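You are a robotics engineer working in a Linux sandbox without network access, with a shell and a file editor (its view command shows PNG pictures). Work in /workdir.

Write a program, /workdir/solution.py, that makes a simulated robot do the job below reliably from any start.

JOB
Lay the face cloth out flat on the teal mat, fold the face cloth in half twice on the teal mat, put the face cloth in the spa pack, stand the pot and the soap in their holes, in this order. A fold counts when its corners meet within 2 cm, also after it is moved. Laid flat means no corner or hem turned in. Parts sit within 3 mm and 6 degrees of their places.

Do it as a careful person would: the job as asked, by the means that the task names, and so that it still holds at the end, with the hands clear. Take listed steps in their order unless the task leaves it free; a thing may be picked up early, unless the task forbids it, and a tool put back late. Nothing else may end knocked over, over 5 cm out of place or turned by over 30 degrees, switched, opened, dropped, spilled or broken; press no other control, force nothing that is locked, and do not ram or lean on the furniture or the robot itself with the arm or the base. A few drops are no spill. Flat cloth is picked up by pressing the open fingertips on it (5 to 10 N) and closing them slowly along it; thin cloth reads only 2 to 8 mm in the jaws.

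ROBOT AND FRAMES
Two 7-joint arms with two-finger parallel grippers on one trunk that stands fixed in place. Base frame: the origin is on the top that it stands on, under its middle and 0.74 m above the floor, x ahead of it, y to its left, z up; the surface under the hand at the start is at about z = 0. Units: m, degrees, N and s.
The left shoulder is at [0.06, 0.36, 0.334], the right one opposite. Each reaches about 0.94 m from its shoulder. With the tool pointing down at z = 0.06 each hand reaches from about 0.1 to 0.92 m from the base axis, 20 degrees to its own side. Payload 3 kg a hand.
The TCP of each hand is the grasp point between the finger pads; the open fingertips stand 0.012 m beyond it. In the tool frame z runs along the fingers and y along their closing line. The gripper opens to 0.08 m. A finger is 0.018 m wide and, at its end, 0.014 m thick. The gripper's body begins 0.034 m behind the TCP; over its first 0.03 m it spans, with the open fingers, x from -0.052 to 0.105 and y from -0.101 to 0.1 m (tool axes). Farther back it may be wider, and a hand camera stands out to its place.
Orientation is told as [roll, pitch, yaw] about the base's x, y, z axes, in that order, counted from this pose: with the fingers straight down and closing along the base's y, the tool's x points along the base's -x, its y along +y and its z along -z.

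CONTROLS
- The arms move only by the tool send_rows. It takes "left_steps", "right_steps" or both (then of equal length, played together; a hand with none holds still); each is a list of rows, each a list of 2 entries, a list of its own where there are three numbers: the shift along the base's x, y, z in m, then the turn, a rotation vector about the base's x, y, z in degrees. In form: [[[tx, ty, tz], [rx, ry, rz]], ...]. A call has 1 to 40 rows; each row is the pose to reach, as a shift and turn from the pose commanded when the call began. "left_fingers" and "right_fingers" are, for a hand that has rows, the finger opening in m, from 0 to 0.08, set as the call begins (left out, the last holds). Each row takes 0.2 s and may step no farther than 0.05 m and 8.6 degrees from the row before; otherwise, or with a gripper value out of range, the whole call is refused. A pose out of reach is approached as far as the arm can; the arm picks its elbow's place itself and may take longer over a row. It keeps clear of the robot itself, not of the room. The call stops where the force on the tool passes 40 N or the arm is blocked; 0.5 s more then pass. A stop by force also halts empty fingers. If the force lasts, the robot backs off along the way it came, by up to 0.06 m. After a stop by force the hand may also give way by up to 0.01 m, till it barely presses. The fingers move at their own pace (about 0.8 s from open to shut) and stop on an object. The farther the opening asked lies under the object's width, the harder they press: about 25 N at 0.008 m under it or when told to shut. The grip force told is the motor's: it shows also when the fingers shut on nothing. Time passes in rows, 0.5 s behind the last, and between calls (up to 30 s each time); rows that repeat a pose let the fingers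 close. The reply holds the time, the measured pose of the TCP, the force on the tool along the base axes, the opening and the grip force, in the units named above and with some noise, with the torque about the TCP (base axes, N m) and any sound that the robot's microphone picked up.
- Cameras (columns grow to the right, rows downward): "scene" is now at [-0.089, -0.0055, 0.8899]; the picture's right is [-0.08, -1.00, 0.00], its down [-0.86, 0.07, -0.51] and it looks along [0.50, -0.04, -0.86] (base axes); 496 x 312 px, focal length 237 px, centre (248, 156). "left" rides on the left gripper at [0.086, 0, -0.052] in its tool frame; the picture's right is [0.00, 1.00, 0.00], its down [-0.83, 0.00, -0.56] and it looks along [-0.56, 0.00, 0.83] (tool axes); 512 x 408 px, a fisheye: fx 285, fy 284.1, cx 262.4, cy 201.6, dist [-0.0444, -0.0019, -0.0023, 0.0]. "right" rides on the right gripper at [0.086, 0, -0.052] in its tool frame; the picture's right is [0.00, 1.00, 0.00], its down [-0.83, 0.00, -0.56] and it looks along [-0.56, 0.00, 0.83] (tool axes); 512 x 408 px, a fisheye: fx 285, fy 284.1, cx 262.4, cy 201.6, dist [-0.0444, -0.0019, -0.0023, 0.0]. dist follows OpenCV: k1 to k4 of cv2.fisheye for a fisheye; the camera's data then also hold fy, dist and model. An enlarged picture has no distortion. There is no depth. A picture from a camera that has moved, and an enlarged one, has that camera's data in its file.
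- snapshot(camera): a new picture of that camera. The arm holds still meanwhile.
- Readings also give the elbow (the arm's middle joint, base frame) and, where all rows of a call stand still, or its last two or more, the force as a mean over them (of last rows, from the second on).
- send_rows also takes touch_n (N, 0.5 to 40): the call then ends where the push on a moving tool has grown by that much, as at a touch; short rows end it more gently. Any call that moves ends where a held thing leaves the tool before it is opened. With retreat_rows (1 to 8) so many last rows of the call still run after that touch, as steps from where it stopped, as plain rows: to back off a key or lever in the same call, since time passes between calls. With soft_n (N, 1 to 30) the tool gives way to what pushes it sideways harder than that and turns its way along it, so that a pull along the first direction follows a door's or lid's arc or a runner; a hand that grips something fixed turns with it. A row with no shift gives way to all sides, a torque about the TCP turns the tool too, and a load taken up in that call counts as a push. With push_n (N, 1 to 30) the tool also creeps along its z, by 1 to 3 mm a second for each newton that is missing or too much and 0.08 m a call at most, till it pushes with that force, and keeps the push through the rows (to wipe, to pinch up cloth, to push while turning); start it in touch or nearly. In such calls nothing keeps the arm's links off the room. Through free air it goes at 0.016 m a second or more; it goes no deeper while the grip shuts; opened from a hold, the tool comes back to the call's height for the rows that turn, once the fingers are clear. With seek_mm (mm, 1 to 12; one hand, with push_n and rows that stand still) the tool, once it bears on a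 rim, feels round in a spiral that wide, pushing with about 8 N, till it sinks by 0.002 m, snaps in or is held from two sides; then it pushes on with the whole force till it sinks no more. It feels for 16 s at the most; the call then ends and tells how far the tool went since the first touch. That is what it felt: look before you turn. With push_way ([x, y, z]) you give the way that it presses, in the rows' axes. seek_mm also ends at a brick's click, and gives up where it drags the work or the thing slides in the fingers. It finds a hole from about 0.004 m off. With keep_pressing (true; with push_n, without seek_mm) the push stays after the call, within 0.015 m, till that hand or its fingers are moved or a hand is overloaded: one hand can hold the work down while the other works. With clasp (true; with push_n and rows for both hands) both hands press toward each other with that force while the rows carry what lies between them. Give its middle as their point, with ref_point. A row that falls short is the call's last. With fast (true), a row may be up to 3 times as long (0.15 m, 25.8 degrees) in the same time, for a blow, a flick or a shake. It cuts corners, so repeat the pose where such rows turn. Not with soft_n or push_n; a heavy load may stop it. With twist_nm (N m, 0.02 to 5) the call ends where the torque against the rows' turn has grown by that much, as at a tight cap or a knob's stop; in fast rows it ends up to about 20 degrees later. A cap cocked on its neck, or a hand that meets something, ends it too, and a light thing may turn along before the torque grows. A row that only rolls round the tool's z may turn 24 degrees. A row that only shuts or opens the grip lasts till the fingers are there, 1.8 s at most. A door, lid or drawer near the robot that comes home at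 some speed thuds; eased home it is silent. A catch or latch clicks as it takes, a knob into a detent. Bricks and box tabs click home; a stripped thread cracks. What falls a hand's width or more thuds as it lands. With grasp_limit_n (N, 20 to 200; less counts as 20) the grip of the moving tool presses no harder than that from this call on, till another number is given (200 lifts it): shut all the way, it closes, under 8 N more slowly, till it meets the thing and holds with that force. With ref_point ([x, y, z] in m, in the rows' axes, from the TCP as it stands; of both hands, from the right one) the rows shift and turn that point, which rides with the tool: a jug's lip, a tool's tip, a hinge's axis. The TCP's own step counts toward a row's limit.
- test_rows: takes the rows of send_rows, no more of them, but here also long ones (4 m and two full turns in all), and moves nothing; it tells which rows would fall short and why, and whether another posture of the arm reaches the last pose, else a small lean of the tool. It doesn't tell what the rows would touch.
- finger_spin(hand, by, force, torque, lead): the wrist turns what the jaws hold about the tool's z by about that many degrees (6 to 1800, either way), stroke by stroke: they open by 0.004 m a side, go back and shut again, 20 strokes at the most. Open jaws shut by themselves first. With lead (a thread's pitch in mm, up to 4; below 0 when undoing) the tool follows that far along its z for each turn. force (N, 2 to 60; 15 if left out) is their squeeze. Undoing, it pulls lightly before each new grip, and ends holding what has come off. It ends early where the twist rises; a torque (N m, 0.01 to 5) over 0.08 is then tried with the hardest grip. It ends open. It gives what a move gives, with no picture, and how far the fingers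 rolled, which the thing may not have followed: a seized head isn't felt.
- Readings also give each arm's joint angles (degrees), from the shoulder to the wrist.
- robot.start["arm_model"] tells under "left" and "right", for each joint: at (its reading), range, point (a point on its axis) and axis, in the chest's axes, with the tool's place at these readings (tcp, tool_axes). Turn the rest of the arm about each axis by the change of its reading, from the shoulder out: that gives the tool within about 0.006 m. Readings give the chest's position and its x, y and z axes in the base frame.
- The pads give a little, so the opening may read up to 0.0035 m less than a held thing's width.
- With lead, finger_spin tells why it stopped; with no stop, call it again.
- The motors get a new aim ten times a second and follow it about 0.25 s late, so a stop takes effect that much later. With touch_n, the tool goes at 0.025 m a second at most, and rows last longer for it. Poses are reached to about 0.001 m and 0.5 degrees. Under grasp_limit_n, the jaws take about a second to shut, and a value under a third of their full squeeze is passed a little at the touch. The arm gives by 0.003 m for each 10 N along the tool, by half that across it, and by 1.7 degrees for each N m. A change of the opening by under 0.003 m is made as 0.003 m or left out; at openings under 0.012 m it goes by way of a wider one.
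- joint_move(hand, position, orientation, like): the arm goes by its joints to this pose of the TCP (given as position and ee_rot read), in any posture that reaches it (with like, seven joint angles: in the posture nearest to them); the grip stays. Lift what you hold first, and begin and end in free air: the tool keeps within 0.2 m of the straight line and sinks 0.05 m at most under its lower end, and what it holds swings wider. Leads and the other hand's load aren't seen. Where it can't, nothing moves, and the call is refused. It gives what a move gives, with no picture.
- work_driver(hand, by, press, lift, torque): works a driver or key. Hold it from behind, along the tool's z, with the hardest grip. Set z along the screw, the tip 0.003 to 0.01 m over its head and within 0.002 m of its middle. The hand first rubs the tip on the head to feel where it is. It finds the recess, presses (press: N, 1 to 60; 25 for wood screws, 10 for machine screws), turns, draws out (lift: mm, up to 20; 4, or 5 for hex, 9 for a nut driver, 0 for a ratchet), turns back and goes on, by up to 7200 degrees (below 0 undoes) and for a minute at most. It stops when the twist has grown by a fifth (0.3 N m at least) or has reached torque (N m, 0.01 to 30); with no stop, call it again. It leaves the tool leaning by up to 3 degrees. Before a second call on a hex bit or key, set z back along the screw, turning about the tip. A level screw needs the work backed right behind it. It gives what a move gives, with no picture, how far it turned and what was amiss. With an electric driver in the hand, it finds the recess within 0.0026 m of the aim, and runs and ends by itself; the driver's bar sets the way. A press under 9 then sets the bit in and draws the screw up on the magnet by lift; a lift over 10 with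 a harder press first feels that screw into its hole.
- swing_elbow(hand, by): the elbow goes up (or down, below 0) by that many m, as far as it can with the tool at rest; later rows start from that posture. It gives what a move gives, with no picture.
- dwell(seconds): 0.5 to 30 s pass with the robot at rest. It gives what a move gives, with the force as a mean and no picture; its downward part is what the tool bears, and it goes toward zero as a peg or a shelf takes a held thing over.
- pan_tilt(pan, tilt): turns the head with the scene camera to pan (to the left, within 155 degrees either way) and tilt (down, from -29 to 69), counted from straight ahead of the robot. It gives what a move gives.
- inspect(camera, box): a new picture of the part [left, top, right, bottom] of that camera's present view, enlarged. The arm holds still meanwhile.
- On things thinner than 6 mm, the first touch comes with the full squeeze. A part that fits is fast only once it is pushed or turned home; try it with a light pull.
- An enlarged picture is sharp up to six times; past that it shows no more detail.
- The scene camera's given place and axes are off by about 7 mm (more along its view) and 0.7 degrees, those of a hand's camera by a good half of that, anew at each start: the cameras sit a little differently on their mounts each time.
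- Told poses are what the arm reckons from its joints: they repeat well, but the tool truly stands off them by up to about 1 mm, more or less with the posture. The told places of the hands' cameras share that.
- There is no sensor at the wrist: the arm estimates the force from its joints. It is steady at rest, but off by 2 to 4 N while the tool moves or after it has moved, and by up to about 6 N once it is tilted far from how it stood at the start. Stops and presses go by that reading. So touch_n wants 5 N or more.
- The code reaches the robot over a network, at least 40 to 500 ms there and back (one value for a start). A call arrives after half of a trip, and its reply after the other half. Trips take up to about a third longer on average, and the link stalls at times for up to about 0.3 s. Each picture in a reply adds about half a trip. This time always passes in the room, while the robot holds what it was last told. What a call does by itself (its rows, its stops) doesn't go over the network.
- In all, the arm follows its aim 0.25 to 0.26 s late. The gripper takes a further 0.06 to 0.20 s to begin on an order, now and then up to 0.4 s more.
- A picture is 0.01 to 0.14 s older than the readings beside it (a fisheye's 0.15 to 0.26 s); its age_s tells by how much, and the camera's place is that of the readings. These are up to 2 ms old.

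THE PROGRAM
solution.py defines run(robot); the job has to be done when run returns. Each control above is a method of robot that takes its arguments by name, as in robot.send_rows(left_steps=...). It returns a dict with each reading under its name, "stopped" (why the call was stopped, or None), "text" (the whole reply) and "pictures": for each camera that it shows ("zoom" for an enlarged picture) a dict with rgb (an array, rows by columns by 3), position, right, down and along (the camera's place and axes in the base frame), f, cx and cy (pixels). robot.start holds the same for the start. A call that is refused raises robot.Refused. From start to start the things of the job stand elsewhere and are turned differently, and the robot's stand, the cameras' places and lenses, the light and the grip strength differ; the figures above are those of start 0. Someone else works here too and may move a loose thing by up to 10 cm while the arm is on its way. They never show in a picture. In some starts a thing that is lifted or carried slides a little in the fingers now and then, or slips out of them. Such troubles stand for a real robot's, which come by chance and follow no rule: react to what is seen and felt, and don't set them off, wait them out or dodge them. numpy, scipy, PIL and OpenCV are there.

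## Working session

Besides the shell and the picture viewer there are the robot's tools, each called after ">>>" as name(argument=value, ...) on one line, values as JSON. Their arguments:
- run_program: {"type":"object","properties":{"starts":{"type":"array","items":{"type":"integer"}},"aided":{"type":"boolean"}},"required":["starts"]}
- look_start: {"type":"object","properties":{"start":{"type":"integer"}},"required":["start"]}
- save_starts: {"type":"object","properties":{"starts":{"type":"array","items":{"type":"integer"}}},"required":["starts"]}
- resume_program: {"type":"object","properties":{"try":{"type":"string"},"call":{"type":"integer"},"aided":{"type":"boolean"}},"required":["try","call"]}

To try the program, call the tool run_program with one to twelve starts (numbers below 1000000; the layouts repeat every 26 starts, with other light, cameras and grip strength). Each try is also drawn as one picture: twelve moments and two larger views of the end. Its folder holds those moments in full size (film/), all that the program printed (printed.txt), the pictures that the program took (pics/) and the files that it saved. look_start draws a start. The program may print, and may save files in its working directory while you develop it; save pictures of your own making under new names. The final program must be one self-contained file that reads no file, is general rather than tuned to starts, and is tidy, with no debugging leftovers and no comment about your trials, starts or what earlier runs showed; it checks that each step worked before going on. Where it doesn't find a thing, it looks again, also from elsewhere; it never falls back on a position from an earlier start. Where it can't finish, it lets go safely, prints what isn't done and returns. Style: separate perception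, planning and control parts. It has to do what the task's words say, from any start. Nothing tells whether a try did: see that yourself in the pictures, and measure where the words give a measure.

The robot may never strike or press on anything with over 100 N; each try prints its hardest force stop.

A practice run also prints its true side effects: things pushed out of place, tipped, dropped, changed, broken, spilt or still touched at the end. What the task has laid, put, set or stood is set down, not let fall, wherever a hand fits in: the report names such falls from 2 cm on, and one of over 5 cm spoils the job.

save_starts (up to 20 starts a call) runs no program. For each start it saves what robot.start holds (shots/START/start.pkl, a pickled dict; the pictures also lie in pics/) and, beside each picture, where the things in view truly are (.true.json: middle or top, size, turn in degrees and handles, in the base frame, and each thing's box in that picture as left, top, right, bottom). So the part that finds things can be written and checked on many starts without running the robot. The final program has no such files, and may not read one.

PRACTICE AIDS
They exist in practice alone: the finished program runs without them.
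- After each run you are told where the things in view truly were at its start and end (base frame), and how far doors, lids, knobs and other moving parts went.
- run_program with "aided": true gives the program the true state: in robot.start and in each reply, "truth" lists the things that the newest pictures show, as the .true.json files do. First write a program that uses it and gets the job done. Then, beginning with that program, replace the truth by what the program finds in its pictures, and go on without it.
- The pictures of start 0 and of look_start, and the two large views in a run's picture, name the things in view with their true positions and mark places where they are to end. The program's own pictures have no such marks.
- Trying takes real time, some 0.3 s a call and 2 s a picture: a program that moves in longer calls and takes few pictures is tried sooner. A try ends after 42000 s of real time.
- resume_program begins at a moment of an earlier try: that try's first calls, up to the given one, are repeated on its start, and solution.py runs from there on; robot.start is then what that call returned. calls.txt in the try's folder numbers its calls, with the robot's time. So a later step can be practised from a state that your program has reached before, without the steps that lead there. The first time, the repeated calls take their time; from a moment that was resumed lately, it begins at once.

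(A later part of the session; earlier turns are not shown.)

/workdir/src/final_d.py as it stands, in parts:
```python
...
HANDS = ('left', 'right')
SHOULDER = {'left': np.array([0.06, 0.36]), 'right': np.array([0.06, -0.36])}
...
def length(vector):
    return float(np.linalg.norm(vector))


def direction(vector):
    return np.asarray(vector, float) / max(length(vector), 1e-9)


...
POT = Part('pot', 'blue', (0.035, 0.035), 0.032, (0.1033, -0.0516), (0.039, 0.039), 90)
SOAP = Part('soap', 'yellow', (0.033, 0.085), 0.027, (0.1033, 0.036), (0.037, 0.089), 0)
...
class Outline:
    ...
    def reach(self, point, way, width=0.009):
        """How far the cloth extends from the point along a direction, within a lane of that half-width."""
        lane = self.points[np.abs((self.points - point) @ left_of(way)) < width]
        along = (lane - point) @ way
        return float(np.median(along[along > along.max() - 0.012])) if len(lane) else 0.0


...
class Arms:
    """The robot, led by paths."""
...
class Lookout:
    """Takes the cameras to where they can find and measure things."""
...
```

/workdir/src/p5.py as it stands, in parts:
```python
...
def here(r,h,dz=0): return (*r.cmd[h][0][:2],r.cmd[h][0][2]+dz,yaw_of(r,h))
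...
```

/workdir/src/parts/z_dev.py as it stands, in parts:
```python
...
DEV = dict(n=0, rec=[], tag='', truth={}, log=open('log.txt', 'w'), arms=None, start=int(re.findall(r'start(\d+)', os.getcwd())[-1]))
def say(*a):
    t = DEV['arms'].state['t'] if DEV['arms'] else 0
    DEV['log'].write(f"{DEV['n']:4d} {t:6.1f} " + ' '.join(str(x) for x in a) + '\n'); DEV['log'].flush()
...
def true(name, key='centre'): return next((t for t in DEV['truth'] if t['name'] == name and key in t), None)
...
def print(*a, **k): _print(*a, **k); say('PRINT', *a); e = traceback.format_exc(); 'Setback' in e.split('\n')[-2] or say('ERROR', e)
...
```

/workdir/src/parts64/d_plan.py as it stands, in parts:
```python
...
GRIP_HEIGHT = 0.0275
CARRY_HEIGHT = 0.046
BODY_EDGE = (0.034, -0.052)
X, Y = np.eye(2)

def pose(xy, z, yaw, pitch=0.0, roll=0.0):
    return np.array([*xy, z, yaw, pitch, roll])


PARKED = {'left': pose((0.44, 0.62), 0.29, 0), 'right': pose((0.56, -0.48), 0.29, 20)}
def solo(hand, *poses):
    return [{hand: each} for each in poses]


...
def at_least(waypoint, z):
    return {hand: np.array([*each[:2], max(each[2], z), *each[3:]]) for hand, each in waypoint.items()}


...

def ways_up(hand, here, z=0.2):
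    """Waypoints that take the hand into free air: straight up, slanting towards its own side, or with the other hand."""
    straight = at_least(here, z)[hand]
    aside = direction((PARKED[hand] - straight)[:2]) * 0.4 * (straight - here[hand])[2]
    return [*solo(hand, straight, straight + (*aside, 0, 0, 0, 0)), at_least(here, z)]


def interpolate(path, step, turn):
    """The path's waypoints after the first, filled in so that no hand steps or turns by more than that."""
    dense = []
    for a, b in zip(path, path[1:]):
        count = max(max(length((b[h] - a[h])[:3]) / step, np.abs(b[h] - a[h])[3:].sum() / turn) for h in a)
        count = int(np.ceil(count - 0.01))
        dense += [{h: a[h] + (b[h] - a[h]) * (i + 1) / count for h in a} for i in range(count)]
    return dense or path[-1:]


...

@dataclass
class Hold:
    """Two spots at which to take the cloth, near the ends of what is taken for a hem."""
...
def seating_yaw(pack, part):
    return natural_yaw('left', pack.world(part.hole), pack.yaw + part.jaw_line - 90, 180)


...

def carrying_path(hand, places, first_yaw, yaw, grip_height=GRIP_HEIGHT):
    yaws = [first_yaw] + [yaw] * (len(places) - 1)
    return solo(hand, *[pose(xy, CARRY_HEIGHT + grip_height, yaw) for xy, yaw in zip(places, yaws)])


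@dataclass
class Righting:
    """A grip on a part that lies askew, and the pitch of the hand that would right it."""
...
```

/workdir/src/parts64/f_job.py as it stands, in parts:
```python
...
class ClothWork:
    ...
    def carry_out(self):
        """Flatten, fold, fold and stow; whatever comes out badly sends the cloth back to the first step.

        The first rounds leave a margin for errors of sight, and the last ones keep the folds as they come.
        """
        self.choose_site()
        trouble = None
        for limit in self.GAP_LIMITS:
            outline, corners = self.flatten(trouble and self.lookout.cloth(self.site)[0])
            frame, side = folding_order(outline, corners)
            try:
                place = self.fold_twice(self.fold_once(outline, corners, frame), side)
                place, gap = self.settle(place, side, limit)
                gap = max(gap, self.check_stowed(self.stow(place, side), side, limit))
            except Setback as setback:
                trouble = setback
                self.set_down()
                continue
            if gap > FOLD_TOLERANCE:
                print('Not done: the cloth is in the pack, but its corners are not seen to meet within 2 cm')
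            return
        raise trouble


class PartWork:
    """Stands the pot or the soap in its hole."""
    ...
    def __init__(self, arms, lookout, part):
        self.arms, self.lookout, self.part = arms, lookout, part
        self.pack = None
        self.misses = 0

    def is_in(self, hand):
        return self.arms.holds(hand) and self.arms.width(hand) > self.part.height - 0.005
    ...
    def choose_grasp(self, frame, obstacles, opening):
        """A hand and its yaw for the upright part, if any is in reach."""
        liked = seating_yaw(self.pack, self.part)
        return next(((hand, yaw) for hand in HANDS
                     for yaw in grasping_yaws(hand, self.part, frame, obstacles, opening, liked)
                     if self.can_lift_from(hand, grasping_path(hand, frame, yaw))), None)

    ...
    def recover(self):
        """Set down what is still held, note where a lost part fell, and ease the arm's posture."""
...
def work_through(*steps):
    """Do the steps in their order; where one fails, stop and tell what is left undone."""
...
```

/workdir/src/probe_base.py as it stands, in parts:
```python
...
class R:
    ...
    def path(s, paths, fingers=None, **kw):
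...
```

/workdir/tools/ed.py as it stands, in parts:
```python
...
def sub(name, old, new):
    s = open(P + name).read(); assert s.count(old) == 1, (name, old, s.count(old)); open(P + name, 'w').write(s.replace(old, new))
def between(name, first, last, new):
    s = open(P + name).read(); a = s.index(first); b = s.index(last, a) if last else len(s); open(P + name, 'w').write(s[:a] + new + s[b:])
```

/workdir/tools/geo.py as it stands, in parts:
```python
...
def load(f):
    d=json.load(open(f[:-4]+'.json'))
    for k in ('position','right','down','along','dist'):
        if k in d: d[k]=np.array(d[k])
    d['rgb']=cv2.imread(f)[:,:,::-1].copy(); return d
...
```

```bash
cd /workdir && cat src/parts/z_dev.py | head -150; cat tools/ed.py
```

```text
# ---- development wrapper (not part of the program) ----
import os, pickle, re, time, traceback
DEV = dict(n=0, rec=[], tag='', truth={}, log=open('log.txt', 'w'), arms=None, start=int(re.findall(r'start(\d+)', os.getcwd())[-1]))
def say(*a):
    t = DEV['arms'].state['t'] if DEV['arms'] else 0
    DEV['log'].write(f"{DEV['n']:4d} {t:6.1f} " + ' '.join(str(x) for x in a) + '\n'); DEV['log'].flush()
def mm(v): return np.round(np.asarray(v, float) * 1000).astype(int).tolist()
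def true(name, key='centre'): return next((t for t in DEV['truth'] if t['name'] == name and key in t), None)
def cloth_truth():
    t = true('face cloth')
    if not t: return ''
    c = np.array(t['own_corners']); xy = c[:, :2]
    far = max(length(a - b) for a in xy for b in xy)
    if t['lies_open'] > 0.65: d = 'sides %s mid %s' % (mm([length(xy[i] - xy[i - 1]) for i in range(4)]), mm(xy.mean(0)))
    elif far > 0.1: d = 'c0-c3 %s c1-c2 %s' % (mm(c[0] - c[3]), mm(c[1] - c[2]))
    else: d = 'x %s y %s z %s SPREAD %d' % (mm(xy[:, 0] - xy[:, 0].mean()), mm(xy[:, 1] - xy[:, 1].mean()), mm(c[:, 2]), round(far * 1000))
    return 'TRUE open %.2f top %d %s' % (t['lies_open'], t['top_z'] * 1000, d)
_call = Arms.call
def call(self, control, **kw):
    DEV['arms'] = self; DEV['n'] += 1
    r = _call(self, control, **kw)
    if r.get('pictures'):
        DEV['truth'] = r.get('truth') or []
        cam = kw.get('camera')
        DEV['rec'].append(dict(n=DEV['n'], t=self.state['t'], control=control, camera=cam, tag=DEV['tag'], truth=DEV['truth'], width=self.width('left'),
                               pose=self.pose(cam) if cam in HANDS else None))
    for l in r['text'].split('\n'):
        if l and not l.startswith(('t:', 'left_', 'right_', 'left j', 'right j', 'chest', 'head', 'truth', 'stops so far', 'every row')) and 'changed by as much' not in l and control not in ('snapshot', 'inspect'):
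            say('   TXT', control, l[:170])
    return r
Arms.call = call
_init = Setback.__init__
_print = print
def print(*a, **k): _print(*a, **k); say('PRINT', *a); e = traceback.format_exc(); 'Setback' in e.split('\n')[-2] or say('ERROR', e)
def _sinit(self, *a): _init(self, *a); say('SETBACK', *a)
Setback.__init__ = _sinit
def dump():
    pickle.dump(dict(rec=DEV['rec'], notes=DEV.get('notes', []), cams={k: (c.cast, c.mount) for k, c in DEV['arms'].cameras.items()}), open('rec.pkl', 'wb'))
def wrap(cls, name, after=None, tag=False):
    f = getattr(cls, name)
    def g(self, *a, **k):
        if tag: DEV['tag'] = name; say('>>', name)
        r = f(self, *a, **k)
        if after:
            try: after(self, r, *a, **k)
            except Setback: raise
            except Exception: say('DEVERR', traceback.format_exc())
        return r
    setattr(cls, name, g)
def fr(f): return '%s %.1f z%.1f' % (np.round(f.centre * 1000, 1).tolist(), f.yaw, f.z * 1000)
def tr(name):
    t = true(name); return 'TRUE %s %s tilt %s foot %s' % (mm(t['centre'][:2]), t['yaw'], t['tilt'], t['foot_top_z'][0]) if t else ''
FULL = {'pot': 'night cream pot', 'soap': 'boxed soap'}
def zoom(view, cam, point, half):
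    px = view.project(raised(point + box_corners((2 * half, 2 * half)), 0.012)); lo, hi = px.min(0), px.max(0)
    box = [int(max(lo[0], 0)), int(max(lo[1], 0)), int(min(hi[0], 511)), int(min(hi[1], 407))]
    if box[2] - box[0] > 20 and box[3] - box[1] > 20: DEV['arms'].call('inspect', camera=cam, box=box)
def stack_text(s): return 'size %s area %.3f at %s' % (mm(s.outline.size), s.outline.area / 0.09, fr(s.frame))
def after_cloth(self, r, *a):
    o = r[0]
    say('cloth area %.3f' % (o.area / 0.09), 'corners', [(mm(c.point), round(c.angle)) for c in o.corners], 'flat' if flat_corners(o) is not None else '', cloth_truth()); dump()
def after_square(self, s, guess):
    say('stack', 5 if guess.z else 4, stack_text(s), 'CURLED' if s.is_curled() else '', cloth_truth())
    if true('face cloth'): log_square('pack' if guess.z else 'mat', s.frame, DEV['side'])
    dump()
def after_strip(self, s, *a):
    say('RES fold1', stack_text(s), 'w', mm([s.extent(0, 1, l) + s.extent(0, -1, l) for l in (0.12, -0.12)]), cloth_truth())
    if true('face cloth'): log_strip('final', s.frame, DEV['side'])
def after_pinch(self, r, grip, *a, **k):
    say('pinch', *['%s %s w%.1f g%.0f' % (h[0], mm(self.pose(h)[:3]), self.width(h) * 1000, self.state[h + '_grip_force']) for h in grip])
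wrap(Lookout, 'survey', lambda s, r: say('mat', fr(s.mat), true('teal mat', 'top')), True)
wrap(Lookout, 'pack', lambda s, r: say('pack', fr(r), tr('spa pack')))
wrap(Lookout, 'hole', lambda s, r, p, part: say('hole', fr(r), 'same' if r is p else '', tr('spa pack')))
wrap(Lookout, 'tray', lambda s, r: say('tray', fr(r[0]), bool(r[1]), tr('face cloth tray')))
wrap(Lookout, 'part', lambda s, r, p: say(p.name, fr(r), tr(FULL[p.name])))
wrap(Lookout, 'held', lambda s, r, h, p: say('held', None if r is None else np.round(r * 1000, 1), 'tcp', np.round(s.arms.pose(h)[:4] * [1000, 1000, 1000, 1], 1).tolist(), tr(FULL[p.name])))
def after_corners(self, r, stack, side):
    hands = {"left": side}
    DEV.setdefault('notes', []).append(dict(n=DEV['n'], kind='corners', count=4, centre=stack.frame.centre, yaw=stack.frame.yaw, top=stack.top, hands=dict(hands), tips={h: stack.frame.world(stack.tip(s)) for h, s in hands.items()}, order=DEV.get('order'), layers=DEV.get('layers'))); dump()
wrap(Lookout, 'corners', after_corners)
wrap(Lookout, 'cloth', after_cloth); wrap(Lookout, 'square', after_square); wrap(Lookout, 'strip', after_strip); wrap(Arms, 'pinch', after_pinch)
wrap(Arms, 'feel_down', lambda s, r, hands, floor, *a: DEV['tag'] in ('insert', 'is_seated', 'pick') and say('felt', r, round(s.pose(hands[0])[2] * 1000, 1), 'torque', s.state[hands[0] + '_torque']))
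wrap(Arms, 'gather', lambda s, r, hands, p: say('gather', *['%s %s w%.1f g%.0f' % (h[0], mm(s.pose(h)[:3]), s.width(h) * 1000, s.state[h + '_grip_force']) for h in hands]))
wrap(Arms, 'carry', lambda s, r, path, *a: say('carried', *['%s w%.1f g%.0f' % (h[0], s.width(h) * 1000, s.state[h + '_grip_force']) for h in path[0]]))
for _n in ('lay_from_tray', 'lay_again', 'draw_out', 'drape', 'restore_tray'): wrap(ClothWork, _n, None, True)
wrap(ClothWork, 'stretch', lambda s, r, w: say('stretched', mm(r)))
wrap(ClothWork, 'flatten', lambda s, r, *a: say('RES flat', cloth_truth()))
_order = folding_order
def folding_order(outline, corners):
    frame, side = _order(outline, corners); DEV['side'] = side; way = int(np.sign(frame.axes[0][0]))
    if true('face cloth'):
        name, best = note_class(way); DEV['layers'] = DEV['order'][::side]; say('CLASS', name, 'side', side, 'way', way, 'layers', DEV['layers'], 'warp', mm(warp(outline, corners)))
    return frame, side
for _n in ('fold_once', 'fold_twice', 'smooth', 'stow'): wrap(ClothWork, _n, None, True)
wrap(ClothWork, 'check_stowed', lambda s, r, *a: say('RES ACCEPTED', tr('spa pack')))
for _n in ('gap_on_mat', 'gap_in_pack'): wrap(Corners, _n, lambda s, r: say('GAP %.1f' % (r * 1000), 'heights', sorted(round(float(k[2]) * 1000, 1) for k in s.standing_out)))
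wrap(PartWork, 'set_on_mat', None, True); wrap(PartWork, 'rub_in', lambda s, r: say('rubbed')); wrap(Arms, 'unwind', None, True); wrap(PartWork, 'pick', None, True); wrap(PartWork, 'insert', None, True)
def after_seated(s, r):
    t, p = true(FULL[s.part.name]), true('spa pack')
    say('RES seated', s.part.name, r, tr(FULL[s.part.name]), t and p and np.round((Frame(np.array(p['centre'][:2]), p['yaw']).local(t['centre'][:2]) - s.part.hole) * 1000, 1)); dump()
wrap(PartWork, 'is_seated', after_seated, True)


# ---- experiment helpers ----
def own():
    t = true('face cloth')
    if not t: raise Setback('no truth')
    return np.array(t['own_corners'])
def offsets(frame, side):
    q = own()[DEV['layers']]; d = (q[:, :2] - q[1, :2]) @ frame.axes.T * (1, -side)
    return q, d, max(length(a - b) for a in d for b in d)
def log_square(tag, frame, side):
    q, d, S = offsets(frame, side)
    say('LAY %-7s top %2d at %s x %s u %s z %s S %d' % (tag, true('face cloth')['top_z'] * 1000, mm(frame.local(q[1, :2]) * (1, -side)), mm(d[:, 0]), mm(d[:, 1]), mm(q[:, 2]), round(S * 1000)))
    return S
def log_strip(tag, frame, side):
    br, tr, tl, bl = own()[DEV['order']][:, :2]; M = frame.axes; e = {1: M @ (bl - tl), -1: M @ (br - tr)}
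    say('STR %-22s %s top %2d side %d bottom %s moving %s still %s' % (tag, ''.join(map(str, DEV['order'])), true('face cloth')['top_z'] * 1000, side, mm(frame.local((bl + br) / 2) * (1, side)), mm(e[side] * (1, side)), mm(e[-side] * (1, side))))
    return e[side] * (1, side), e[-side] * (1, side)
def note_class(way):
    c = own(); d = (c[:, :2] - c[:, :2].mean(0)) * way; f = lambda a, b: int(np.argmax(d @ (a, b)))
    order = DEV['order'] = [f(-1, -1), f(1, -1), f(1, 1), f(-1, 1)]; name = ''.join(map(str, order))
    return name, (1 if name in ('1230', '3012', '3210', '1032') else -1)
_run = run
def run(robot):
    t0 = time.time()
    try: _run(robot)
    except Exception: say('ERROR', traceback.format_exc()); raise
    finally:
        say('END real %d s' % (time.time() - t0))
        if DEV['arms']: dump()
def after_lie(s, L, part):
    t = true(FULL[part.name]); say('RES lie', part.name, mm(L.middle), 'tilt %.0f lean %.0f' % (L.tilt, heading(L.axes[2])), 'TRUE', t and (mm(t['centre']), t['tilt'], t['foot_top_z'])); dump()
wrap(Lookout, 'lie', after_lie)
wrap(PartWork, 'choose_righting', lambda s, r, lie: say('righting', None) if r is None else say('righting', r[0], mm(r[1].grip[:3]), 'yaw %.0f open %.1f wanted %.0f pitch %.0f' % (r[1].grip[3], r[1].opening * 1000, r[1].wanted, r[1].pitch)))
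wrap(PartWork, 'grasp', lambda s, r, h, *a: say('grasped', mm(s.arms.pose(h)[:3]), 'w%.1f' % (s.arms.width(h) * 1000)))
wrap(PartWork, 'stand_up', lambda s, r, h, g: r or say('RES no bite', mm(s.arms.pose(h)[:3])), True); wrap(PartWork, 'nudge', lambda s, r, L: say('RES nudged'), True)
wrap(PartWork, 'note_at', lambda s, r, h: say('left at', mm(s.arms.pose(h)[:3]), np.round(s.arms.pose(h)[3:]), 'w%.1f' % (s.arms.width(h) * 1000)))
P = '/workdir/src/parts/'
def sub(name, old, new):
    s = open(P + name).read(); assert s.count(old) == 1, (name, old, s.count(old)); open(P + name, 'w').write(s.replace(old, new))
def between(name, first, last, new):
    s = open(P + name).read(); a = s.index(first); b = s.index(last, a) if last else len(s); open(P + name, 'w').write(s[:a] + new + s[b:])
```

```bash
cd /workdir && python3 - <<'E'
import json,glob,os,numpy as np
rows={}
for d in sorted(glob.glob('shots/*')):
    s=int(os.path.basename(d))
    things={}
    for f in glob.glob(d+'/pics/*.true.json'):
        j=json.load(open(f))
        L=j if isinstance(j,list) else j.get('things',j)
        for t in (L if isinstance(L,list) else L.values()):
            if isinstance(t,dict) and 'centre' in t: things[t.get('name')]=t
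    rows[s]=things
for s in sorted(rows,key=lambda s:(s%26,s)):
    out=[]; near=9
    for k in ('boxed soap','night cream pot','spa pack'):
        t=rows[s].get(k)
        if t:
            p=t['centre']; d=np.hypot(p[0]-0.06,p[1]-0.36); near=min(near,d)
            out.append('%s (%.3f %.3f) d=%.3f yaw %s'%(k[-4:],p[0],p[1],d,t['yaw']))
    if near<0.31: print(s%26,s,' | '.join(out))
E
grep -l "" runs/*/calls.txt | wc -l; for d in runs/0[45]*_start* runs/06*_start*; do n=${d##*start}; if [ $((n%26)) = 2 -o $((n%26)) = 21 ]; then echo $d $((n%26)) $(grep -c joint_move $d/calls.txt) $(cat $d/printed.txt | head -2); fi; done
```

```text
2 2 soap (0.347 0.320) d=0.290 yaw -52.0 |  pot (0.418 0.243) d=0.377 yaw 101.0 | pack (0.551 0.451) d=0.499 yaw -81.0
2 210 soap (0.347 0.320) d=0.290 yaw -52.0 |  pot (0.418 0.243) d=0.377 yaw 101.0 | pack (0.551 0.452) d=0.500 yaw -81.0
2 236 soap (0.347 0.320) d=0.290 yaw -52.0 |  pot (0.418 0.243) d=0.377 yaw 101.0 | pack (0.551 0.452) d=0.500 yaw -81.0
2 262 soap (0.347 0.320) d=0.290 yaw -52.0 |  pot (0.418 0.243) d=0.377 yaw 101.0 | pack (0.551 0.452) d=0.500 yaw -81.0
2 288 soap (0.347 0.320) d=0.290 yaw -52.0 |  pot (0.418 0.243) d=0.377 yaw 101.0 | pack (0.551 0.451) d=0.499 yaw -81.0
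2 314 soap (0.347 0.320) d=0.290 yaw -52.0 |  pot (0.418 0.243) d=0.377 yaw 101.0 | pack (0.551 0.452) d=0.500 yaw -81.0
2 340 soap (0.347 0.320) d=0.290 yaw -52.0 |  pot (0.418 0.243) d=0.377 yaw 101.0 | pack (0.551 0.451) d=0.499 yaw -81.0
2 366 soap (0.347 0.320) d=0.290 yaw -52.0 |  pot (0.418 0.243) d=0.377 yaw 101.0 | pack (0.551 0.451) d=0.499 yaw -81.0
3 237 soap (0.369 0.351) d=0.309 yaw 114.0 |  pot (0.401 0.279) d=0.350 yaw 80.0 | pack (0.579 0.344) d=0.519 yaw 87.0
3 263 soap (0.369 0.351) d=0.309 yaw 114.0 |  pot (0.401 0.279) d=0.350 yaw 80.0 | pack (0.579 0.344) d=0.519 yaw 87.0
3 289 soap (0.369 0.351) d=0.309 yaw 114.0 |  pot (0.401 0.279) d=0.350 yaw 80.0 | pack (0.579 0.344) d=0.519 yaw 87.0
3 315 soap (0.369 0.351) d=0.309 yaw 114.0 |  pot (0.401 0.279) d=0.350 yaw 80.0 | pack (0.579 0.344) d=0.519 yaw 87.0
3 341 soap (0.369 0.351) d=0.309 yaw 114.0 |  pot (0.401 0.279) d=0.350 yaw 80.0 | pack (0.579 0.344) d=0.519 yaw 87.0
5 5 soap (0.338 0.359) d=0.278 yaw -166.0 |  pot (0.387 0.277) d=0.337 yaw 86.0 | pack (0.571 0.375) d=0.511 yaw -99.0
5 213 soap (0.338 0.359) d=0.278 yaw -166.0 |  pot (0.387 0.277) d=0.337 yaw 86.0 | pack (0.571 0.375) d=0.511 yaw -99.0
5 239 soap (0.338 0.359) d=0.278 yaw -166.0 |  pot (0.387 0.277) d=0.337 yaw 86.0 | pack (0.571 0.375) d=0.511 yaw -99.0
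5 265 soap (0.338 0.359) d=0.278 yaw -166.0 |  pot (0.387 0.277) d=0.337 yaw 86.0 | pack (0.571 0.375) d=0.511 yaw -99.0
5 291 soap (0.338 0.359) d=0.278 yaw -166.0 |  pot (0.387 0.277) d=0.337 yaw 86.0 | pack (0.571 0.375) d=0.511 yaw -99.0
5 317 soap (0.338 0.359) d=0.278 yaw -166.0 |  pot (0.387 0.277) d=0.337 yaw 86.0 | pack (0.571 0.375) d=0.511 yaw -99.0
5 343 soap (0.338 0.359) d=0.278 yaw -166.0 |  pot (0.387 0.277) d=0.337 yaw 86.0 | pack (0.571 0.375) d=0.511 yaw -99.0
6 6 soap (0.330 0.356) d=0.270 yaw 54.0 |  pot (0.371 0.248) d=0.331 yaw 94.0 | pack (0.565 0.345) d=0.505 yaw 80.0
6 188 soap (0.330 0.356) d=0.270 yaw 54.0 |  pot (0.371 0.248) d=0.331 yaw 94.0 | pack (0.565 0.345) d=0.505 yaw 80.0
6 214 soap (0.330 0.356) d=0.270 yaw 54.0 |  pot (0.371 0.248) d=0.331 yaw 94.0 | pack (0.565 0.345) d=0.505 yaw 80.0
6 240 soap (0.330 0.356) d=0.270 yaw 54.0 |  pot (0.371 0.248) d=0.331 yaw 94.0 | pack (0.565 0.345) d=0.505 yaw 80.0
6 266 soap (0.330 0.356) d=0.270 yaw 54.0 |  pot (0.371 0.248) d=0.331 yaw 94.0 | pack (0.565 0.345) d=0.505 yaw 80.0
6 292 soap (0.330 0.356) d=0.270 yaw 54.0 |  pot (0.371 0.248) d=0.331 yaw 94.0 | pack (0.565 0.345) d=0.505 yaw 80.0
6 318 soap (0.330 0.356) d=0.270 yaw 54.0 |  pot (0.371 0.248) d=0.331 yaw 94.0 | pack (0.565 0.345) d=0.505 yaw 80.0
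6 344 soap (0.330 0.356) d=0.270 yaw 54.0 |  pot (0.371 0.248) d=0.331 yaw 94.0 | pack (0.565 0.345) d=0.505 yaw 80.0
7 7 soap (0.361 0.355) d=0.301 yaw 111.0 |  pot (0.414 0.274) d=0.364 yaw 92.0 | pack (0.578 0.337) d=0.519 yaw 91.0
7 215 soap (0.361 0.355) d=0.301 yaw 111.0 |  pot (0.414 0.274) d=0.364 yaw 92.0 | pack (0.578 0.337) d=0.519 yaw 91.0
7 241 soap (0.361 0.355) d=0.301 yaw 111.0 |  pot (0.414 0.274) d=0.364 yaw 92.0 | pack (0.578 0.337) d=0.519 yaw 91.0
7 267 soap (0.361 0.355) d=0.301 yaw 111.0 |  pot (0.414 0.274) d=0.364 yaw 92.0 | pack (0.578 0.337) d=0.519 yaw 91.0
7 293 soap (0.361 0.355) d=0.301 yaw 111.0 |  pot (0.414 0.274) d=0.364 yaw 92.0 | pack (0.578 0.337) d=0.519 yaw 91.0
7 319 soap (0.361 0.355) d=0.301 yaw 111.0 |  pot (0.414 0.274) d=0.364 yaw 92.0 | pack (0.578 0.337) d=0.519 yaw 91.0
7 345 soap (0.361 0.355) d=0.301 yaw 111.0 |  pot (0.414 0.274) d=0.364 yaw 92.0 | pack (0.578 0.337) d=0.519 yaw 91.0
9 9 soap (0.331 0.392) d=0.273 yaw -48.0 |  pot (0.405 0.259) d=0.359 yaw 93.0 | pack (0.575 0.340) d=0.515 yaw 93.0
9 217 soap (0.331 0.392) d=0.273 yaw -48.0 |  pot (0.405 0.259) d=0.359 yaw 93.0 | pack (0.575 0.340) d=0.515 yaw 93.0
9 243 soap (0.331 0.392) d=0.273 yaw -48.0 |  pot (0.405 0.259) d=0.359 yaw 93.0 | pack (0.575 0.340) d=0.515 yaw 93.0
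9 269 soap (0.331 0.392) d=0.273 yaw -48.0 |  pot (0.405 0.259) d=0.359 yaw 93.0 | pack (0.575 0.340) d=0.515 yaw 93.0
9 295 soap (0.331 0.392) d=0.273 yaw -48.0 |  pot (0.405 0.259) d=0.359 yaw 93.0 | pack (0.575 0.340) d=0.515 yaw 93.0
9 321 soap (0.331 0.392) d=0.273 yaw -48.0 |  pot (0.405 0.259) d=0.359 yaw 93.0 | pack (0.575 0.340) d=0.515 yaw 93.0
9 347 soap (0.331 0.392) d=0.273 yaw -48.0 |  pot (0.405 0.259) d=0.359 yaw 93.0 | pack (0.575 0.340) d=0.515 yaw 93.0
10 10 soap (0.355 0.358) d=0.295 yaw -21.0 |  pot (0.395 0.258) d=0.350 yaw 79.0 | pack (0.562 0.343) d=0.502 yaw 86.0
10 218 soap (0.355 0.358) d=0.295 yaw -21.0 |  pot (0.395 0.258) d=0.350 yaw 79.0 | pack (0.562 0.343) d=0.502 yaw 86.0
10 244 soap (0.355 0.358) d=0.295 yaw -21.0 |  pot (0.395 0.258) d=0.350 yaw 79.0 | pack (0.562 0.343) d=0.502 yaw 86.0
10 270 soap (0.355 0.358) d=0.295 yaw -21.0 |  pot (0.395 0.258) d=0.350 yaw 79.0 | pack (0.562 0.343) d=0.502 yaw 86.0
10 296 soap (0.355 0.358) d=0.295 yaw -21.0 |  pot (0.395 0.258) d=0.350 yaw 79.0 | pack (0.562 0.343) d=0.502 yaw 86.0
10 322 soap (0.355 0.358) d=0.295 yaw -21.0 |  pot (0.395 0.258) d=0.350 yaw 79.0 | pack (0.562 0.343) d=0.502 yaw 86.0
10 348 soap (0.355 0.358) d=0.295 yaw -21.0 |  pot (0.395 0.258) d=0.350 yaw 79.0 | pack (0.562 0.343) d=0.502 yaw 86.0
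12 12 soap (0.330 0.363) d=0.270 yaw 68.0 |  pot (0.381 0.289) d=0.329 yaw 117.0 | pack (0.581 0.339) d=0.521 yaw 94.0
12 220 soap (0.330 0.363) d=0.270 yaw 68.0 |  pot (0.381 0.289) d=0.329 yaw 117.0 | pack (0.581 0.339) d=0.521 yaw 94.0
12 246 soap (0.330 0.363) d=0.270 yaw 68.0 |  pot (0.381 0.289) d=0.329 yaw 117.0 | pack (0.581 0.339) d=0.521 yaw 94.0
12 272 soap (0.330 0.363) d=0.270 yaw 68.0 |  pot (0.381 0.289) d=0.329 yaw 117.0 | pack (0.581 0.339) d=0.521 yaw 94.0
12 298 soap (0.330 0.363) d=0.270 yaw 68.0 |  pot (0.381 0.289) d=0.329 yaw 117.0 | pack (0.581 0.339) d=0.521 yaw 94.0
12 324 soap (0.330 0.363) d=0.270 yaw 68.0 |  pot (0.381 0.289) d=0.329 yaw 117.0 | pack (0.581 0.339) d=0.521 yaw 94.0
12 350 soap (0.330 0.363) d=0.270 yaw 68.0 |  pot (0.381 0.289) d=0.329 yaw 117.0 | pack (0.581 0.339) d=0.521 yaw 94.0
384
runs/046_start236 2 4
runs/047_start236 2 3
runs/048_start236 2 1
runs/049_start236 2 30
runs/050_start236 2 0
runs/051_start236 2 0
runs/052_start21 21 0
runs/055_start1009 21 0
runs/055_start1016 2 2
runs/063_start236 2 0
runs/064_start3018 2 0 Not done: stand the soap in its hole (the left hand does not come up from the table) Not done: put the tray back (the left hand does not come up from the table)
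runs/064_start3037 21 0 Not done: stand the soap in its hole (the left hand does not come up from the table) Not done: put the tray back (the left hand does not come up from the table)
runs/065_start3037 21 0 ['t: 642.6', 'left_position: [0.3323, 0.3332, 0.0684]', 'left_ee_rot: [0.2, 5.0, -81.2]', 'left_contact_force: [0.9, -1.5, 1.2]', 'left_torque: [0.01, 0.12, 0.01]', 'left_width: 0.0512', 'left_grip_force: 0.1', 'left_joint angles: [-114.1, 2.2, 110.4, 173.7, -44.2, 10.1, -41.2]', 'left_elbow: [0.137, 0.3762, 0.651]', "left hand out of reach, approached as far as the arm can: row 4 (row 4: the arm would meet the robot's body; short by 0.014 m and 5.0 degrees)", "left joints allow a turn about the tool's z of: [20.0, -160.0]"] here [0.332, 0.333, 0.068, -81.2, 5.0, 0.2]
runs/066_start3018 2 0 ['t: 999.5', 'left_position: [0.3471, 0.3205, 0.0653]', 'left_ee_rot: [0.0, -0.1, 37.2]', 'left_contact_force: [1.2, 0.4, -1.2]', 'left_torque: [0.12, 0.31, -0.23]', 'left_width: 0.0448', 'left_grip_force: 0.1', 'left_joint angles: [-49.7, 2.2, 51.3, 173.7, -20.0, 5.1, 58.6]', 'left_elbow: [0.1498, 0.367, 0.6479]', 'left hand out of reach, approached as far as the arm can: row 1 (row 1: joint 4 at its end (1 is at the shoulder); short by 0.033 m and 0.0 degrees)', "left joints allow a turn about the tool's z of: [0.0, -60.0]"] here [0.347, 0.32, 0.065, 37.2, -0.1, 0.0]
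```

```bash
cd /workdir && for d in runs/04[6-9]_* runs/05[0-2]_* runs/06[1-3]_*; do [ -f $d/log.txt ] || continue; n=${d##*start}; echo "$d L$((n%26)) jm=$(grep -c joint_move $d/calls.txt) nudge=$(grep -c '>> nudge' $d/log.txt) mat=$(grep -c '>> set_on_mat' $d/log.txt) reach=$(grep -c 'SETBACK a pose' $d/log.txt) seated=$(grep -c 'RES seated .* True' $d/log.txt)"; done; grep -n "soap" -A0 runs/063_start*/log.txt | head -0; sed -n 1,200p runs/048_start236/log.txt | cut -c1-220 | tail -60
```

```text
runs/046_start234 L0 jm=0 nudge=0 mat=0 reach=0 seated=0
runs/046_start235 L1 jm=0 nudge=0 mat=0 reach=0 seated=0
runs/046_start236 L2 jm=4 nudge=0 mat=0 reach=9 seated=0
runs/046_start237 L3 jm=1 nudge=0 mat=0 reach=1 seated=0
runs/046_start239 L5 jm=1 nudge=0 mat=0 reach=2 seated=0
runs/046_start240 L6 jm=0 nudge=0 mat=0 reach=0 seated=0
runs/046_start241 L7 jm=0 nudge=0 mat=0 reach=0 seated=0
runs/046_start242 L8 jm=0 nudge=0 mat=0 reach=0 seated=0
runs/046_start243 L9 jm=0 nudge=0 mat=0 reach=0 seated=0
runs/046_start245 L11 jm=0 nudge=0 mat=0 reach=0 seated=0
runs/046_start264 L4 jm=1 nudge=0 mat=0 reach=1 seated=0
runs/046_start270 L10 jm=0 nudge=0 mat=0 reach=0 seated=0
runs/047_start234 L0 jm=3 nudge=0 mat=2 reach=0 seated=2
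runs/047_start235 L1 jm=4 nudge=0 mat=3 reach=0 seated=2
runs/047_start236 L2 jm=3 nudge=0 mat=3 reach=0 seated=2
runs/047_start237 L3 jm=3 nudge=0 mat=1 reach=0 seated=2
runs/047_start239 L5 jm=3 nudge=0 mat=2 reach=0 seated=2
runs/047_start240 L6 jm=2 nudge=0 mat=2 reach=0 seated=2
runs/047_start241 L7 jm=9 nudge=0 mat=1 reach=0 seated=1
runs/047_start242 L8 jm=3 nudge=0 mat=4 reach=0 seated=2
runs/047_start243 L9 jm=3 nudge=0 mat=5 reach=0 seated=2
runs/047_start245 L11 jm=3 nudge=0 mat=3 reach=0 seated=2
runs/047_start264 L4 jm=3 nudge=0 mat=1 reach=0 seated=2
runs/047_start270 L10 jm=9 nudge=0 mat=5 reach=0 seated=1
runs/048_start234 L0 jm=1 nudge=0 mat=1 reach=0 seated=1
runs/048_start235 L1 jm=2 nudge=7 mat=1 reach=0 seated=0
runs/048_start236 L2 jm=1 nudge=0 mat=1 reach=0 seated=1
runs/048_start237 L3 jm=2 nudge=1 mat=1 reach=0 seated=1
runs/048_start239 L5 jm=1 nudge=0 mat=1 reach=0 seated=1
runs/048_start240 L6 jm=49 nudge=0 mat=0 reach=78 seated=0
runs/048_start241 L7 jm=1 nudge=0 mat=1 reach=0 seated=1
runs/048_start242 L8 jm=9 nudge=0 mat=0 reach=0 seated=0
runs/048_start243 L9 jm=1 nudge=0 mat=0 reach=0 seated=1
runs/048_start245 L11 jm=3 nudge=0 mat=1 reach=0 seated=1
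runs/048_start264 L4 jm=2 nudge=1 mat=2 reach=0 seated=1
runs/048_start270 L10 jm=3 nudge=2 mat=5 reach=0 seated=1
runs/049_start234 L0 jm=19 nudge=0 mat=0 reach=0 seated=0
runs/049_start235 L1 jm=30 nudge=0 mat=0 reach=0 seated=0
runs/049_start236 L2 jm=30 nudge=0 mat=0 reach=0 seated=0
runs/049_start237 L3 jm=30 nudge=0 mat=0 reach=0 seated=0
runs/049_start239 L5 jm=29 nudge=0 mat=0 reach=0 seated=0
runs/049_start240 L6 jm=30 nudge=0 mat=0 reach=0 seated=0
runs/049_start241 L7 jm=30 nudge=0 mat=0 reach=0 seated=0
runs/049_start242 L8 jm=20 nudge=0 mat=0 reach=0 seated=0
runs/049_start243 L9 jm=29 nudge=0 mat=0 reach=0 seated=0
runs/049_start245 L11 jm=30 nudge=0 mat=0 reach=0 seated=0
runs/049_start264 L4 jm=18 nudge=0 mat=0 reach=0 seated=0
runs/049_start270 L10 jm=30 nudge=0 mat=0 reach=0 seated=0
runs/050_start234 L0 jm=9 nudge=3 mat=0 reach=16 seated=1
runs/050_start235 L1 jm=0 nudge=0 mat=0 reach=1 seated=0
runs/050_start236 L2 jm=0 nudge=1 mat=0 reach=0 seated=1
runs/050_start237 L3 jm=0 nudge=1 mat=0 reach=0 seated=1
runs/050_start239 L5 jm=0 nudge=1 mat=1 reach=0 seated=1
runs/050_start240 L6 jm=0 nudge=0 mat=0 reach=1 seated=0
runs/050_start241 L7 jm=0 nudge=1 mat=1 reach=0 seated=1
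runs/050_start242 L8 jm=2 nudge=0 mat=1 reach=0 seated=1
runs/050_start243 L9 jm=1 nudge=1 mat=0 reach=0 seated=1
runs/050_start245 L11 jm=3 nudge=0 mat=2 reach=0 seated=1
runs/050_start264 L4 jm=0 nudge=0 mat=0 reach=0 seated=0
runs/050_start270 L10 jm=3 nudge=1 mat=1 reach=2 seated=1
runs/051_start234 L0 jm=1 nudge=1 mat=0 reach=2 seated=1
runs/051_start235 L1 jm=1 nudge=1 mat=0 reach=0 seated=1
runs/051_start236 L2 jm=0 nudge=1 mat=0 reach=0 seated=1
runs/051_start237 L3 jm=0 nudge=1 mat=0 reach=0 seated=1
runs/051_start238 L4 jm=0 nudge=1 mat=0 reach=0 seated=1
runs/051_start240 L6 jm=2 nudge=1 mat=0 reach=4 seated=1
runs/051_start241 L7 jm=1 nudge=1 mat=1 reach=0 seated=1
runs/063_start187 L5 jm=0 nudge=0 mat=0 reach=0 seated=2
runs/063_start2005 L3 jm=0 nudge=0 mat=0 reach=0 seated=2
runs/063_start2007 L5 jm=0 nudge=0 mat=0 reach=0 seated=2
runs/063_start2014 L12 jm=0 nudge=0 mat=0 reach=0 seated=2
runs/063_start2020 L18 jm=0 nudge=0 mat=0 reach=0 seated=2
runs/063_start2022 L20 jm=2 nudge=0 mat=1 reach=0 seated=2
runs/063_start211 L3 jm=0 nudge=0 mat=0 reach=0 seated=2
runs/063_start213 L5 jm=0 nudge=0 mat=0 reach=0 seated=2
runs/063_start236 L2 jm=0 nudge=0 mat=0 reach=0 seated=2
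runs/063_start238 L4 jm=1 nudge=0 mat=0 reach=0 seated=2
runs/063_start241 L7 jm=0 nudge=0 mat=0 reach=0 seated=2
runs/063_start243 L9 jm=1 nudge=0 mat=1 reach=0 seated=2
   0    0.0 >> survey
  13   14.0 mat [499.7, -60.2] -0.1 z0.0 {'name': 'teal mat', 'top': [0.5, -0.06, 0.0], 'size': [0.39, 0.39], 'yaw': 90.0}
  18   26.2 pack [550.5, 451.5] 279.4 z0.0 TRUE [551, 452] -81.0 tilt 0 foot 0.0
  25   33.2 soap [346.7, 321.1] -52.4 z0.0 TRUE [347, 320] -52.0 tilt 0 foot 0.0
  28   36.5 hole [550.1, 452.2] 279.4 z0.0  TRUE [551, 452] -81.0 tilt 0 foot 0.0
  29   36.5 >> pick
  36   46.8 felt False 27.3 torque [-0.16, -0.19, 0.12]
  37   49.1 grasped [345, 321, 27] w32.6
  39   50.2 held [1.  0.9] tcp [345.2, 321.3, 27.3, 37.9] TRUE [346, 321] -52.0 tilt 0 foot 0.0
  40   56.3 carried l w32.6 g18
  40   56.3 left at [601, 361, 74] [9. 0. 0.] w32.6
  42   59.0 RES dropped soap (0.0985, 0.036)
  42   59.0 SETBACK dropped
  42   59.0 >> unwind
  47   66.3 pack [550.7, 451.9] 279.4 z0.0 TRUE [551, 452] -81.0 tilt 0 foot 0.0
  56   74.8 RES lie soap [602, 359, 30] tilt 39 lean -81 TRUE ([603, 358, 28], 32, [0.008, 0.049])
  57   74.8 righting left [602, 361, 34] yaw 10 open 50.3 wanted 0 pitch 0
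  57   74.8 >> stand_up
  60   86.3 grasped [602, 362, 34] w41.6
  60   86.3 >> set_on_mat
  61   91.7 carried l w41.6 g16
  63   93.5 carried l w41.6 g16
  64   95.0 left at [420, 20, 26] [-35.  -0.   0.] w41.6
  69  101.8 pack [550.3, 452.6] 279.5 z0.0 TRUE [551, 452] -80.0 tilt 0 foot 0.0
  78  113.2 RES lie soap [425, 29, 15] tilt 7 lean -115 TRUE ([426, 28, 14], 0, [0.0, 0.027])
  84  124.8 soap [425.6, 28.4] 54.3 z0.0 TRUE [426, 28] -125.0 tilt 0 foot 0.0
  87  128.6 hole [550.3, 453.3] 279.4 z0.0  TRUE [551, 452] -80.0 tilt 0 foot 0.0
  88  128.6 >> pick
  95  138.3 felt False 27.5 torque [-0.19, -0.23, 0.04]
  96  140.8 grasped [425, 29, 27] w32.6
  98  141.9 held [1.2 0.7] tcp [425.4, 29.0, 27.3, -35.3] TRUE [426, 28] -125.0 tilt 0 foot 0.0
  98  141.9 >> insert
  99  146.8 carried l w32.6 g18
 101  147.9 held [1.3 0.7] tcp [602.6, 357.0, 74.0, 9.4] TRUE [603, 357] -81.0 tilt 1 foot 0.046
 103  150.6 felt True 48.7 torque [0.0, -0.13, -0.04]
 104  154.1    TXT send_rows the left tool went since the first touch: [-0.0008, -0.0009, -0.0055]
 104  154.1    TXT send_rows stopped in row 3 (left hand): it sank and bears again, or is held from two sides; the commanded pose is now the measured one
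 105  155.1 felt True 42.0 torque [-0.25, -0.01, 0.0]
 106  157.3 rubbed
 107  158.4 felt True 37.9 torque [-0.43, 0.02, -0.04]
 107  158.4 left at [602, 356, 38] [ 9. -3. -0.] w32.8
 109  160.9 >> is_seated
 114  167.4 felt True 47.0 torque [-0.11, -0.03, -0.07]
 115  168.6 RES seated soap True TRUE [605, 356] -81.0 tilt 0 foot 0.008 [ 0.3 -1.5]
 115  168.6 RES done soap
 116  172.1 END real 178 s
```

```bash
cd /workdir && grep -l "carried r w[23][0-9]\.[0-9]" runs/*/log.txt | head; for f in $(grep -l "carried r w[23][0-9]\.[0-9]" runs/*/log.txt | tail -2); do echo $f; grep -n -B8 -A12 "carried r w[23][0-9]\.[0-9]" $f | cut -c1-200 | head -60; done; echo; cut -c1-200 runs/063_start238/log.txt | grep -B6 -A8 unwind;  cut -c1-200 runs/063_start243/log.txt | grep -B10 -A8 unwind
```

```text
  80  102.9 grasped [377, 374, 27] w32.5
  82  104.0 held [-1.4  1.8] tcp [376.8, 374.3, 27.1, 3.0] TRUE [377, 375] -87.0 tilt 0 foot 0.0
  82  104.0 >> insert
  83  106.6    TXT send_rows stopped in row 7 (left hand): the held thing left the tool; the commanded pose is now the measured one
  83  106.6 SETBACK stopped in row 7 (left hand): the held thing left the tool; the commanded pose is now the measured one
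  83  106.6 left at [457, 450, 74] [-2. -0. -0.] w12.9
  83  106.6 >> unwind
  88  113.9 pack [575.2, 344.0] 88.8 z0.0 TRUE [576, 343] 89.0 tilt 0 foot 0.0
 106  135.2 RES lie soap [412, 443, 14] tilt 6 lean -40 TRUE ([413, 442, 14], 0, [0.0, 0.027])
 112  145.0 soap [412.3, 443.5] -91.1 z0.0 TRUE [413, 442] -91.0 tilt 0 foot 0.0
 115  148.6 hole [577.1, 343.3] 88.7 z0.0  TRUE [576, 343] 89.0 tilt 0 foot 0.0
 116  148.6 >> pick
 123  158.8 felt False 27.9 torque [0.16, 0.16, 0.13]
 124  161.2 grasped [412, 443, 28] w32.5
 126  162.4 held [-0.9  1.8] tcp [411.5, 442.6, 27.9, -1.1] TRUE [413, 443] -91.0 tilt 0 foot 0.0
  32   48.4 pot [403.9, 259.6] 0.0 z0.0 TRUE [405, 259] 93.0 tilt 0 foot 0.0
  35   53.0 hole [575.9, 340.5] 93.3 z0.0  TRUE [575, 340] 93.0 tilt 0 foot 0.0
  36   53.0 >> pick
  43   64.9 felt False 27.7 torque [0.09, -0.03, -0.13]
  44   67.6 grasped [405, 259, 27] w33.6
  46   69.0 held [-2.3  0.4] tcp [404.8, 259.2, 27.3, -86.3] TRUE [405, 259] 93.0 tilt 0 foot 0.0
  46   69.0 >> insert
  47   71.6    TXT send_rows stopped in row 6 (left hand): the held thing left the tool; the commanded pose is now the measured one
  47   71.6 SETBACK stopped in row 6 (left hand): the held thing left the tool; the commanded pose is now the measured one
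  47   71.6 left at [403, 356, 73] [-86.  -0.   0.] w19.7
  47   71.6 >> unwind
  52   80.0 pack [574.5, 340.2] 93.3 z0.0 TRUE [575, 340] 93.0 tilt 0 foot 0.0
  70  103.3 RES lie pot [395, 289, 19] tilt 25 lean 5 TRUE ([401, 288, 16], 0, [0.0, 0.032])
  71  103.3 righting left [395, 289, 23] yaw 185 open 45.0 wanted 25 pitch 25
  71  103.3 >> stand_up
  74  118.5 grasped [394, 288, 24] w34.0
  74  118.5 >> set_on_mat
  75  123.2 carried l w34.0 g17
  77  126.1 carried l w34.0 g17
```

```bash
cd /workdir && PYTHONPATH=tools python3 - <<'E'
from ed import *
between('d_plan.py', 'def ways_up(', 'def interpolate(', '''def unfolded(hand, xy, distance=ELBOW_ROOM):
    """The place, or the nearest one that is at least that far from the shoulder."""
    away = xy - SHOULDER[hand]
    return SHOULDER[hand] + direction(away) * max(length(away), distance)


def ways_up(hand, here, z=0.2):
    """Waypoints that take the hand into free air: straight up, outward, towards its own side, or with the other hand."""
    straight = at_least(here, z)[hand]
    outward = pose(unfolded(hand, straight[:2], 0.42), *straight[2:])
    aside = straight + (*direction((PARKED[hand] - straight)[:2]) * 0.4 * (straight - here[hand])[2], 0, 0, 0, 0)
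    return [*solo(hand, straight, outward, aside), at_least(here, z)]


''')
sub('d_plan.py', "CARRY_HEIGHT = 0.046\n", "CARRY_HEIGHT = 0.046\nELBOW_ROOM = 0.31\n")
between('d_plan.py', 'def carrying_path(', '@dataclass\nclass Righting', '''def carrying_path(hand, places, first_yaw, yaw, grip_height=GRIP_HEIGHT):
    """Lift at the first place, on a slant if the arm is too tightly bent to go straight up, and pass over the others."""
    stations = [(unfolded(hand, places[0]), first_yaw), *((xy, yaw) for xy in places[1:])]
    return solo(hand, *[pose(xy, CARRY_HEIGHT + grip_height, yaw) for xy, yaw in stations])


''')
sub('f_job.py', "        self.misses = 0\n\n    def is_in", "        self.misses = self.setbacks = 0\n\n    def is_in")
sub('f_job.py', '''        """A hand and its yaw for the upright part, if any is in reach."""
        liked = seating_yaw(self.pack, self.part)
        return next(((hand, yaw) for hand in HANDS
''', '''        """A hand and its yaw for the upright part, if any is in reach. Where the left arm is cramped, they take turns."""
        liked = seating_yaw(self.pack, self.part)
        is_cramped = length(frame.centre - SHOULDER['left']) < ELBOW_ROOM
        return next(((hand, yaw) for hand in (HANDS[::-1] if is_cramped and self.setbacks % 2 else HANDS)
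''')
sub('f_job.py', '''                trouble = setback
                self.recover()
''', '''                trouble = setback
                self.setbacks += 1
                self.recover()
''')
E
cat > src/x67.py <<'E'


def _run(robot):
    arms = Arms(robot)
    lookout = Lookout(arms)
    soap = PartWork(arms, lookout, SOAP)
    soap.setbacks = DEV['start'] // 26 % 2
    say('setbacks', soap.setbacks)
    work_through(('find the mat', lookout.survey),
                 ('stand the pot in its hole', PartWork(arms, lookout, POT).carry_out),
                 ('stand the soap in its hole', soap.carry_out))
    work_through(('take the hands clear', arms.park))
E
tools/build.sh src/parts/z_dev.py src/x67.py; awk 'length>125' src/parts/[a-f]_*.py | head; python3 -c "
for s in (2,210,236,21,1009,240,214,12,246,5,239,243): print(s,s%26,s//26%2)"
```

```text
2241 solution.py
    kinds = [np.select([view.shows(part.colour, ground), *(view.shows(other, ground) for other in ('teal', 'green', 'pink'))],
        self.send(solo(hand, *[here + (*shift * share, 0, 0, 0, 0) for share in (0, 0.33, 0.67, 1, 1)]), opening, push_n=push)
2 2 0
210 2 0
236 2 1
21 21 0
1009 21 0
240 6 1
214 6 0
12 12 0
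246 12 1
5 5 0
239 5 1
243 9 1
```

```bash
cd /workdir && ls runs | tail -3 && grep -n "ELBOW_ROOM\|setbacks\|unfolded" solution.py | cut -c1-170 && tail -12 solution.py && cat src/parts/[a-y]_*.py src/parts/z_dev.py src/x67.py | cmp - solution.py && echo same
```

```text
064_start3041
065_start3037
066_start3018
797:ELBOW_ROOM = 0.31
844:def unfolded(hand, xy, distance=ELBOW_ROOM):
853:    outward = pose(unfolded(hand, straight[:2], 0.42), *straight[2:])
1108:    stations = [(unfolded(hand, places[0]), first_yaw), *((xy, yaw) for xy in places[1:])]
1860:        self.misses = self.setbacks = 0
1885:        is_cramped = length(frame.centre - SHOULDER['left']) < ELBOW_ROOM
1886:        return next(((hand, yaw) for hand in (HANDS[::-1] if is_cramped and self.setbacks % 2 else HANDS)
2065:                self.setbacks += 1
2236:    soap.setbacks = DEV['start'] // 26 % 2
2237:    say('setbacks', soap.setbacks)


def _run(robot):
    arms = Arms(robot)
    lookout = Lookout(arms)
    soap = PartWork(arms, lookout, SOAP)
    soap.setbacks = DEV['start'] // 26 % 2
    say('setbacks', soap.setbacks)
    work_through(('find the mat', lookout.survey),
                 ('stand the pot in its hole', PartWork(arms, lookout, POT).carry_out),
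                 ('stand the soap in its hole', soap.carry_out))
    work_through(('take the hands clear', arms.park))
same
```

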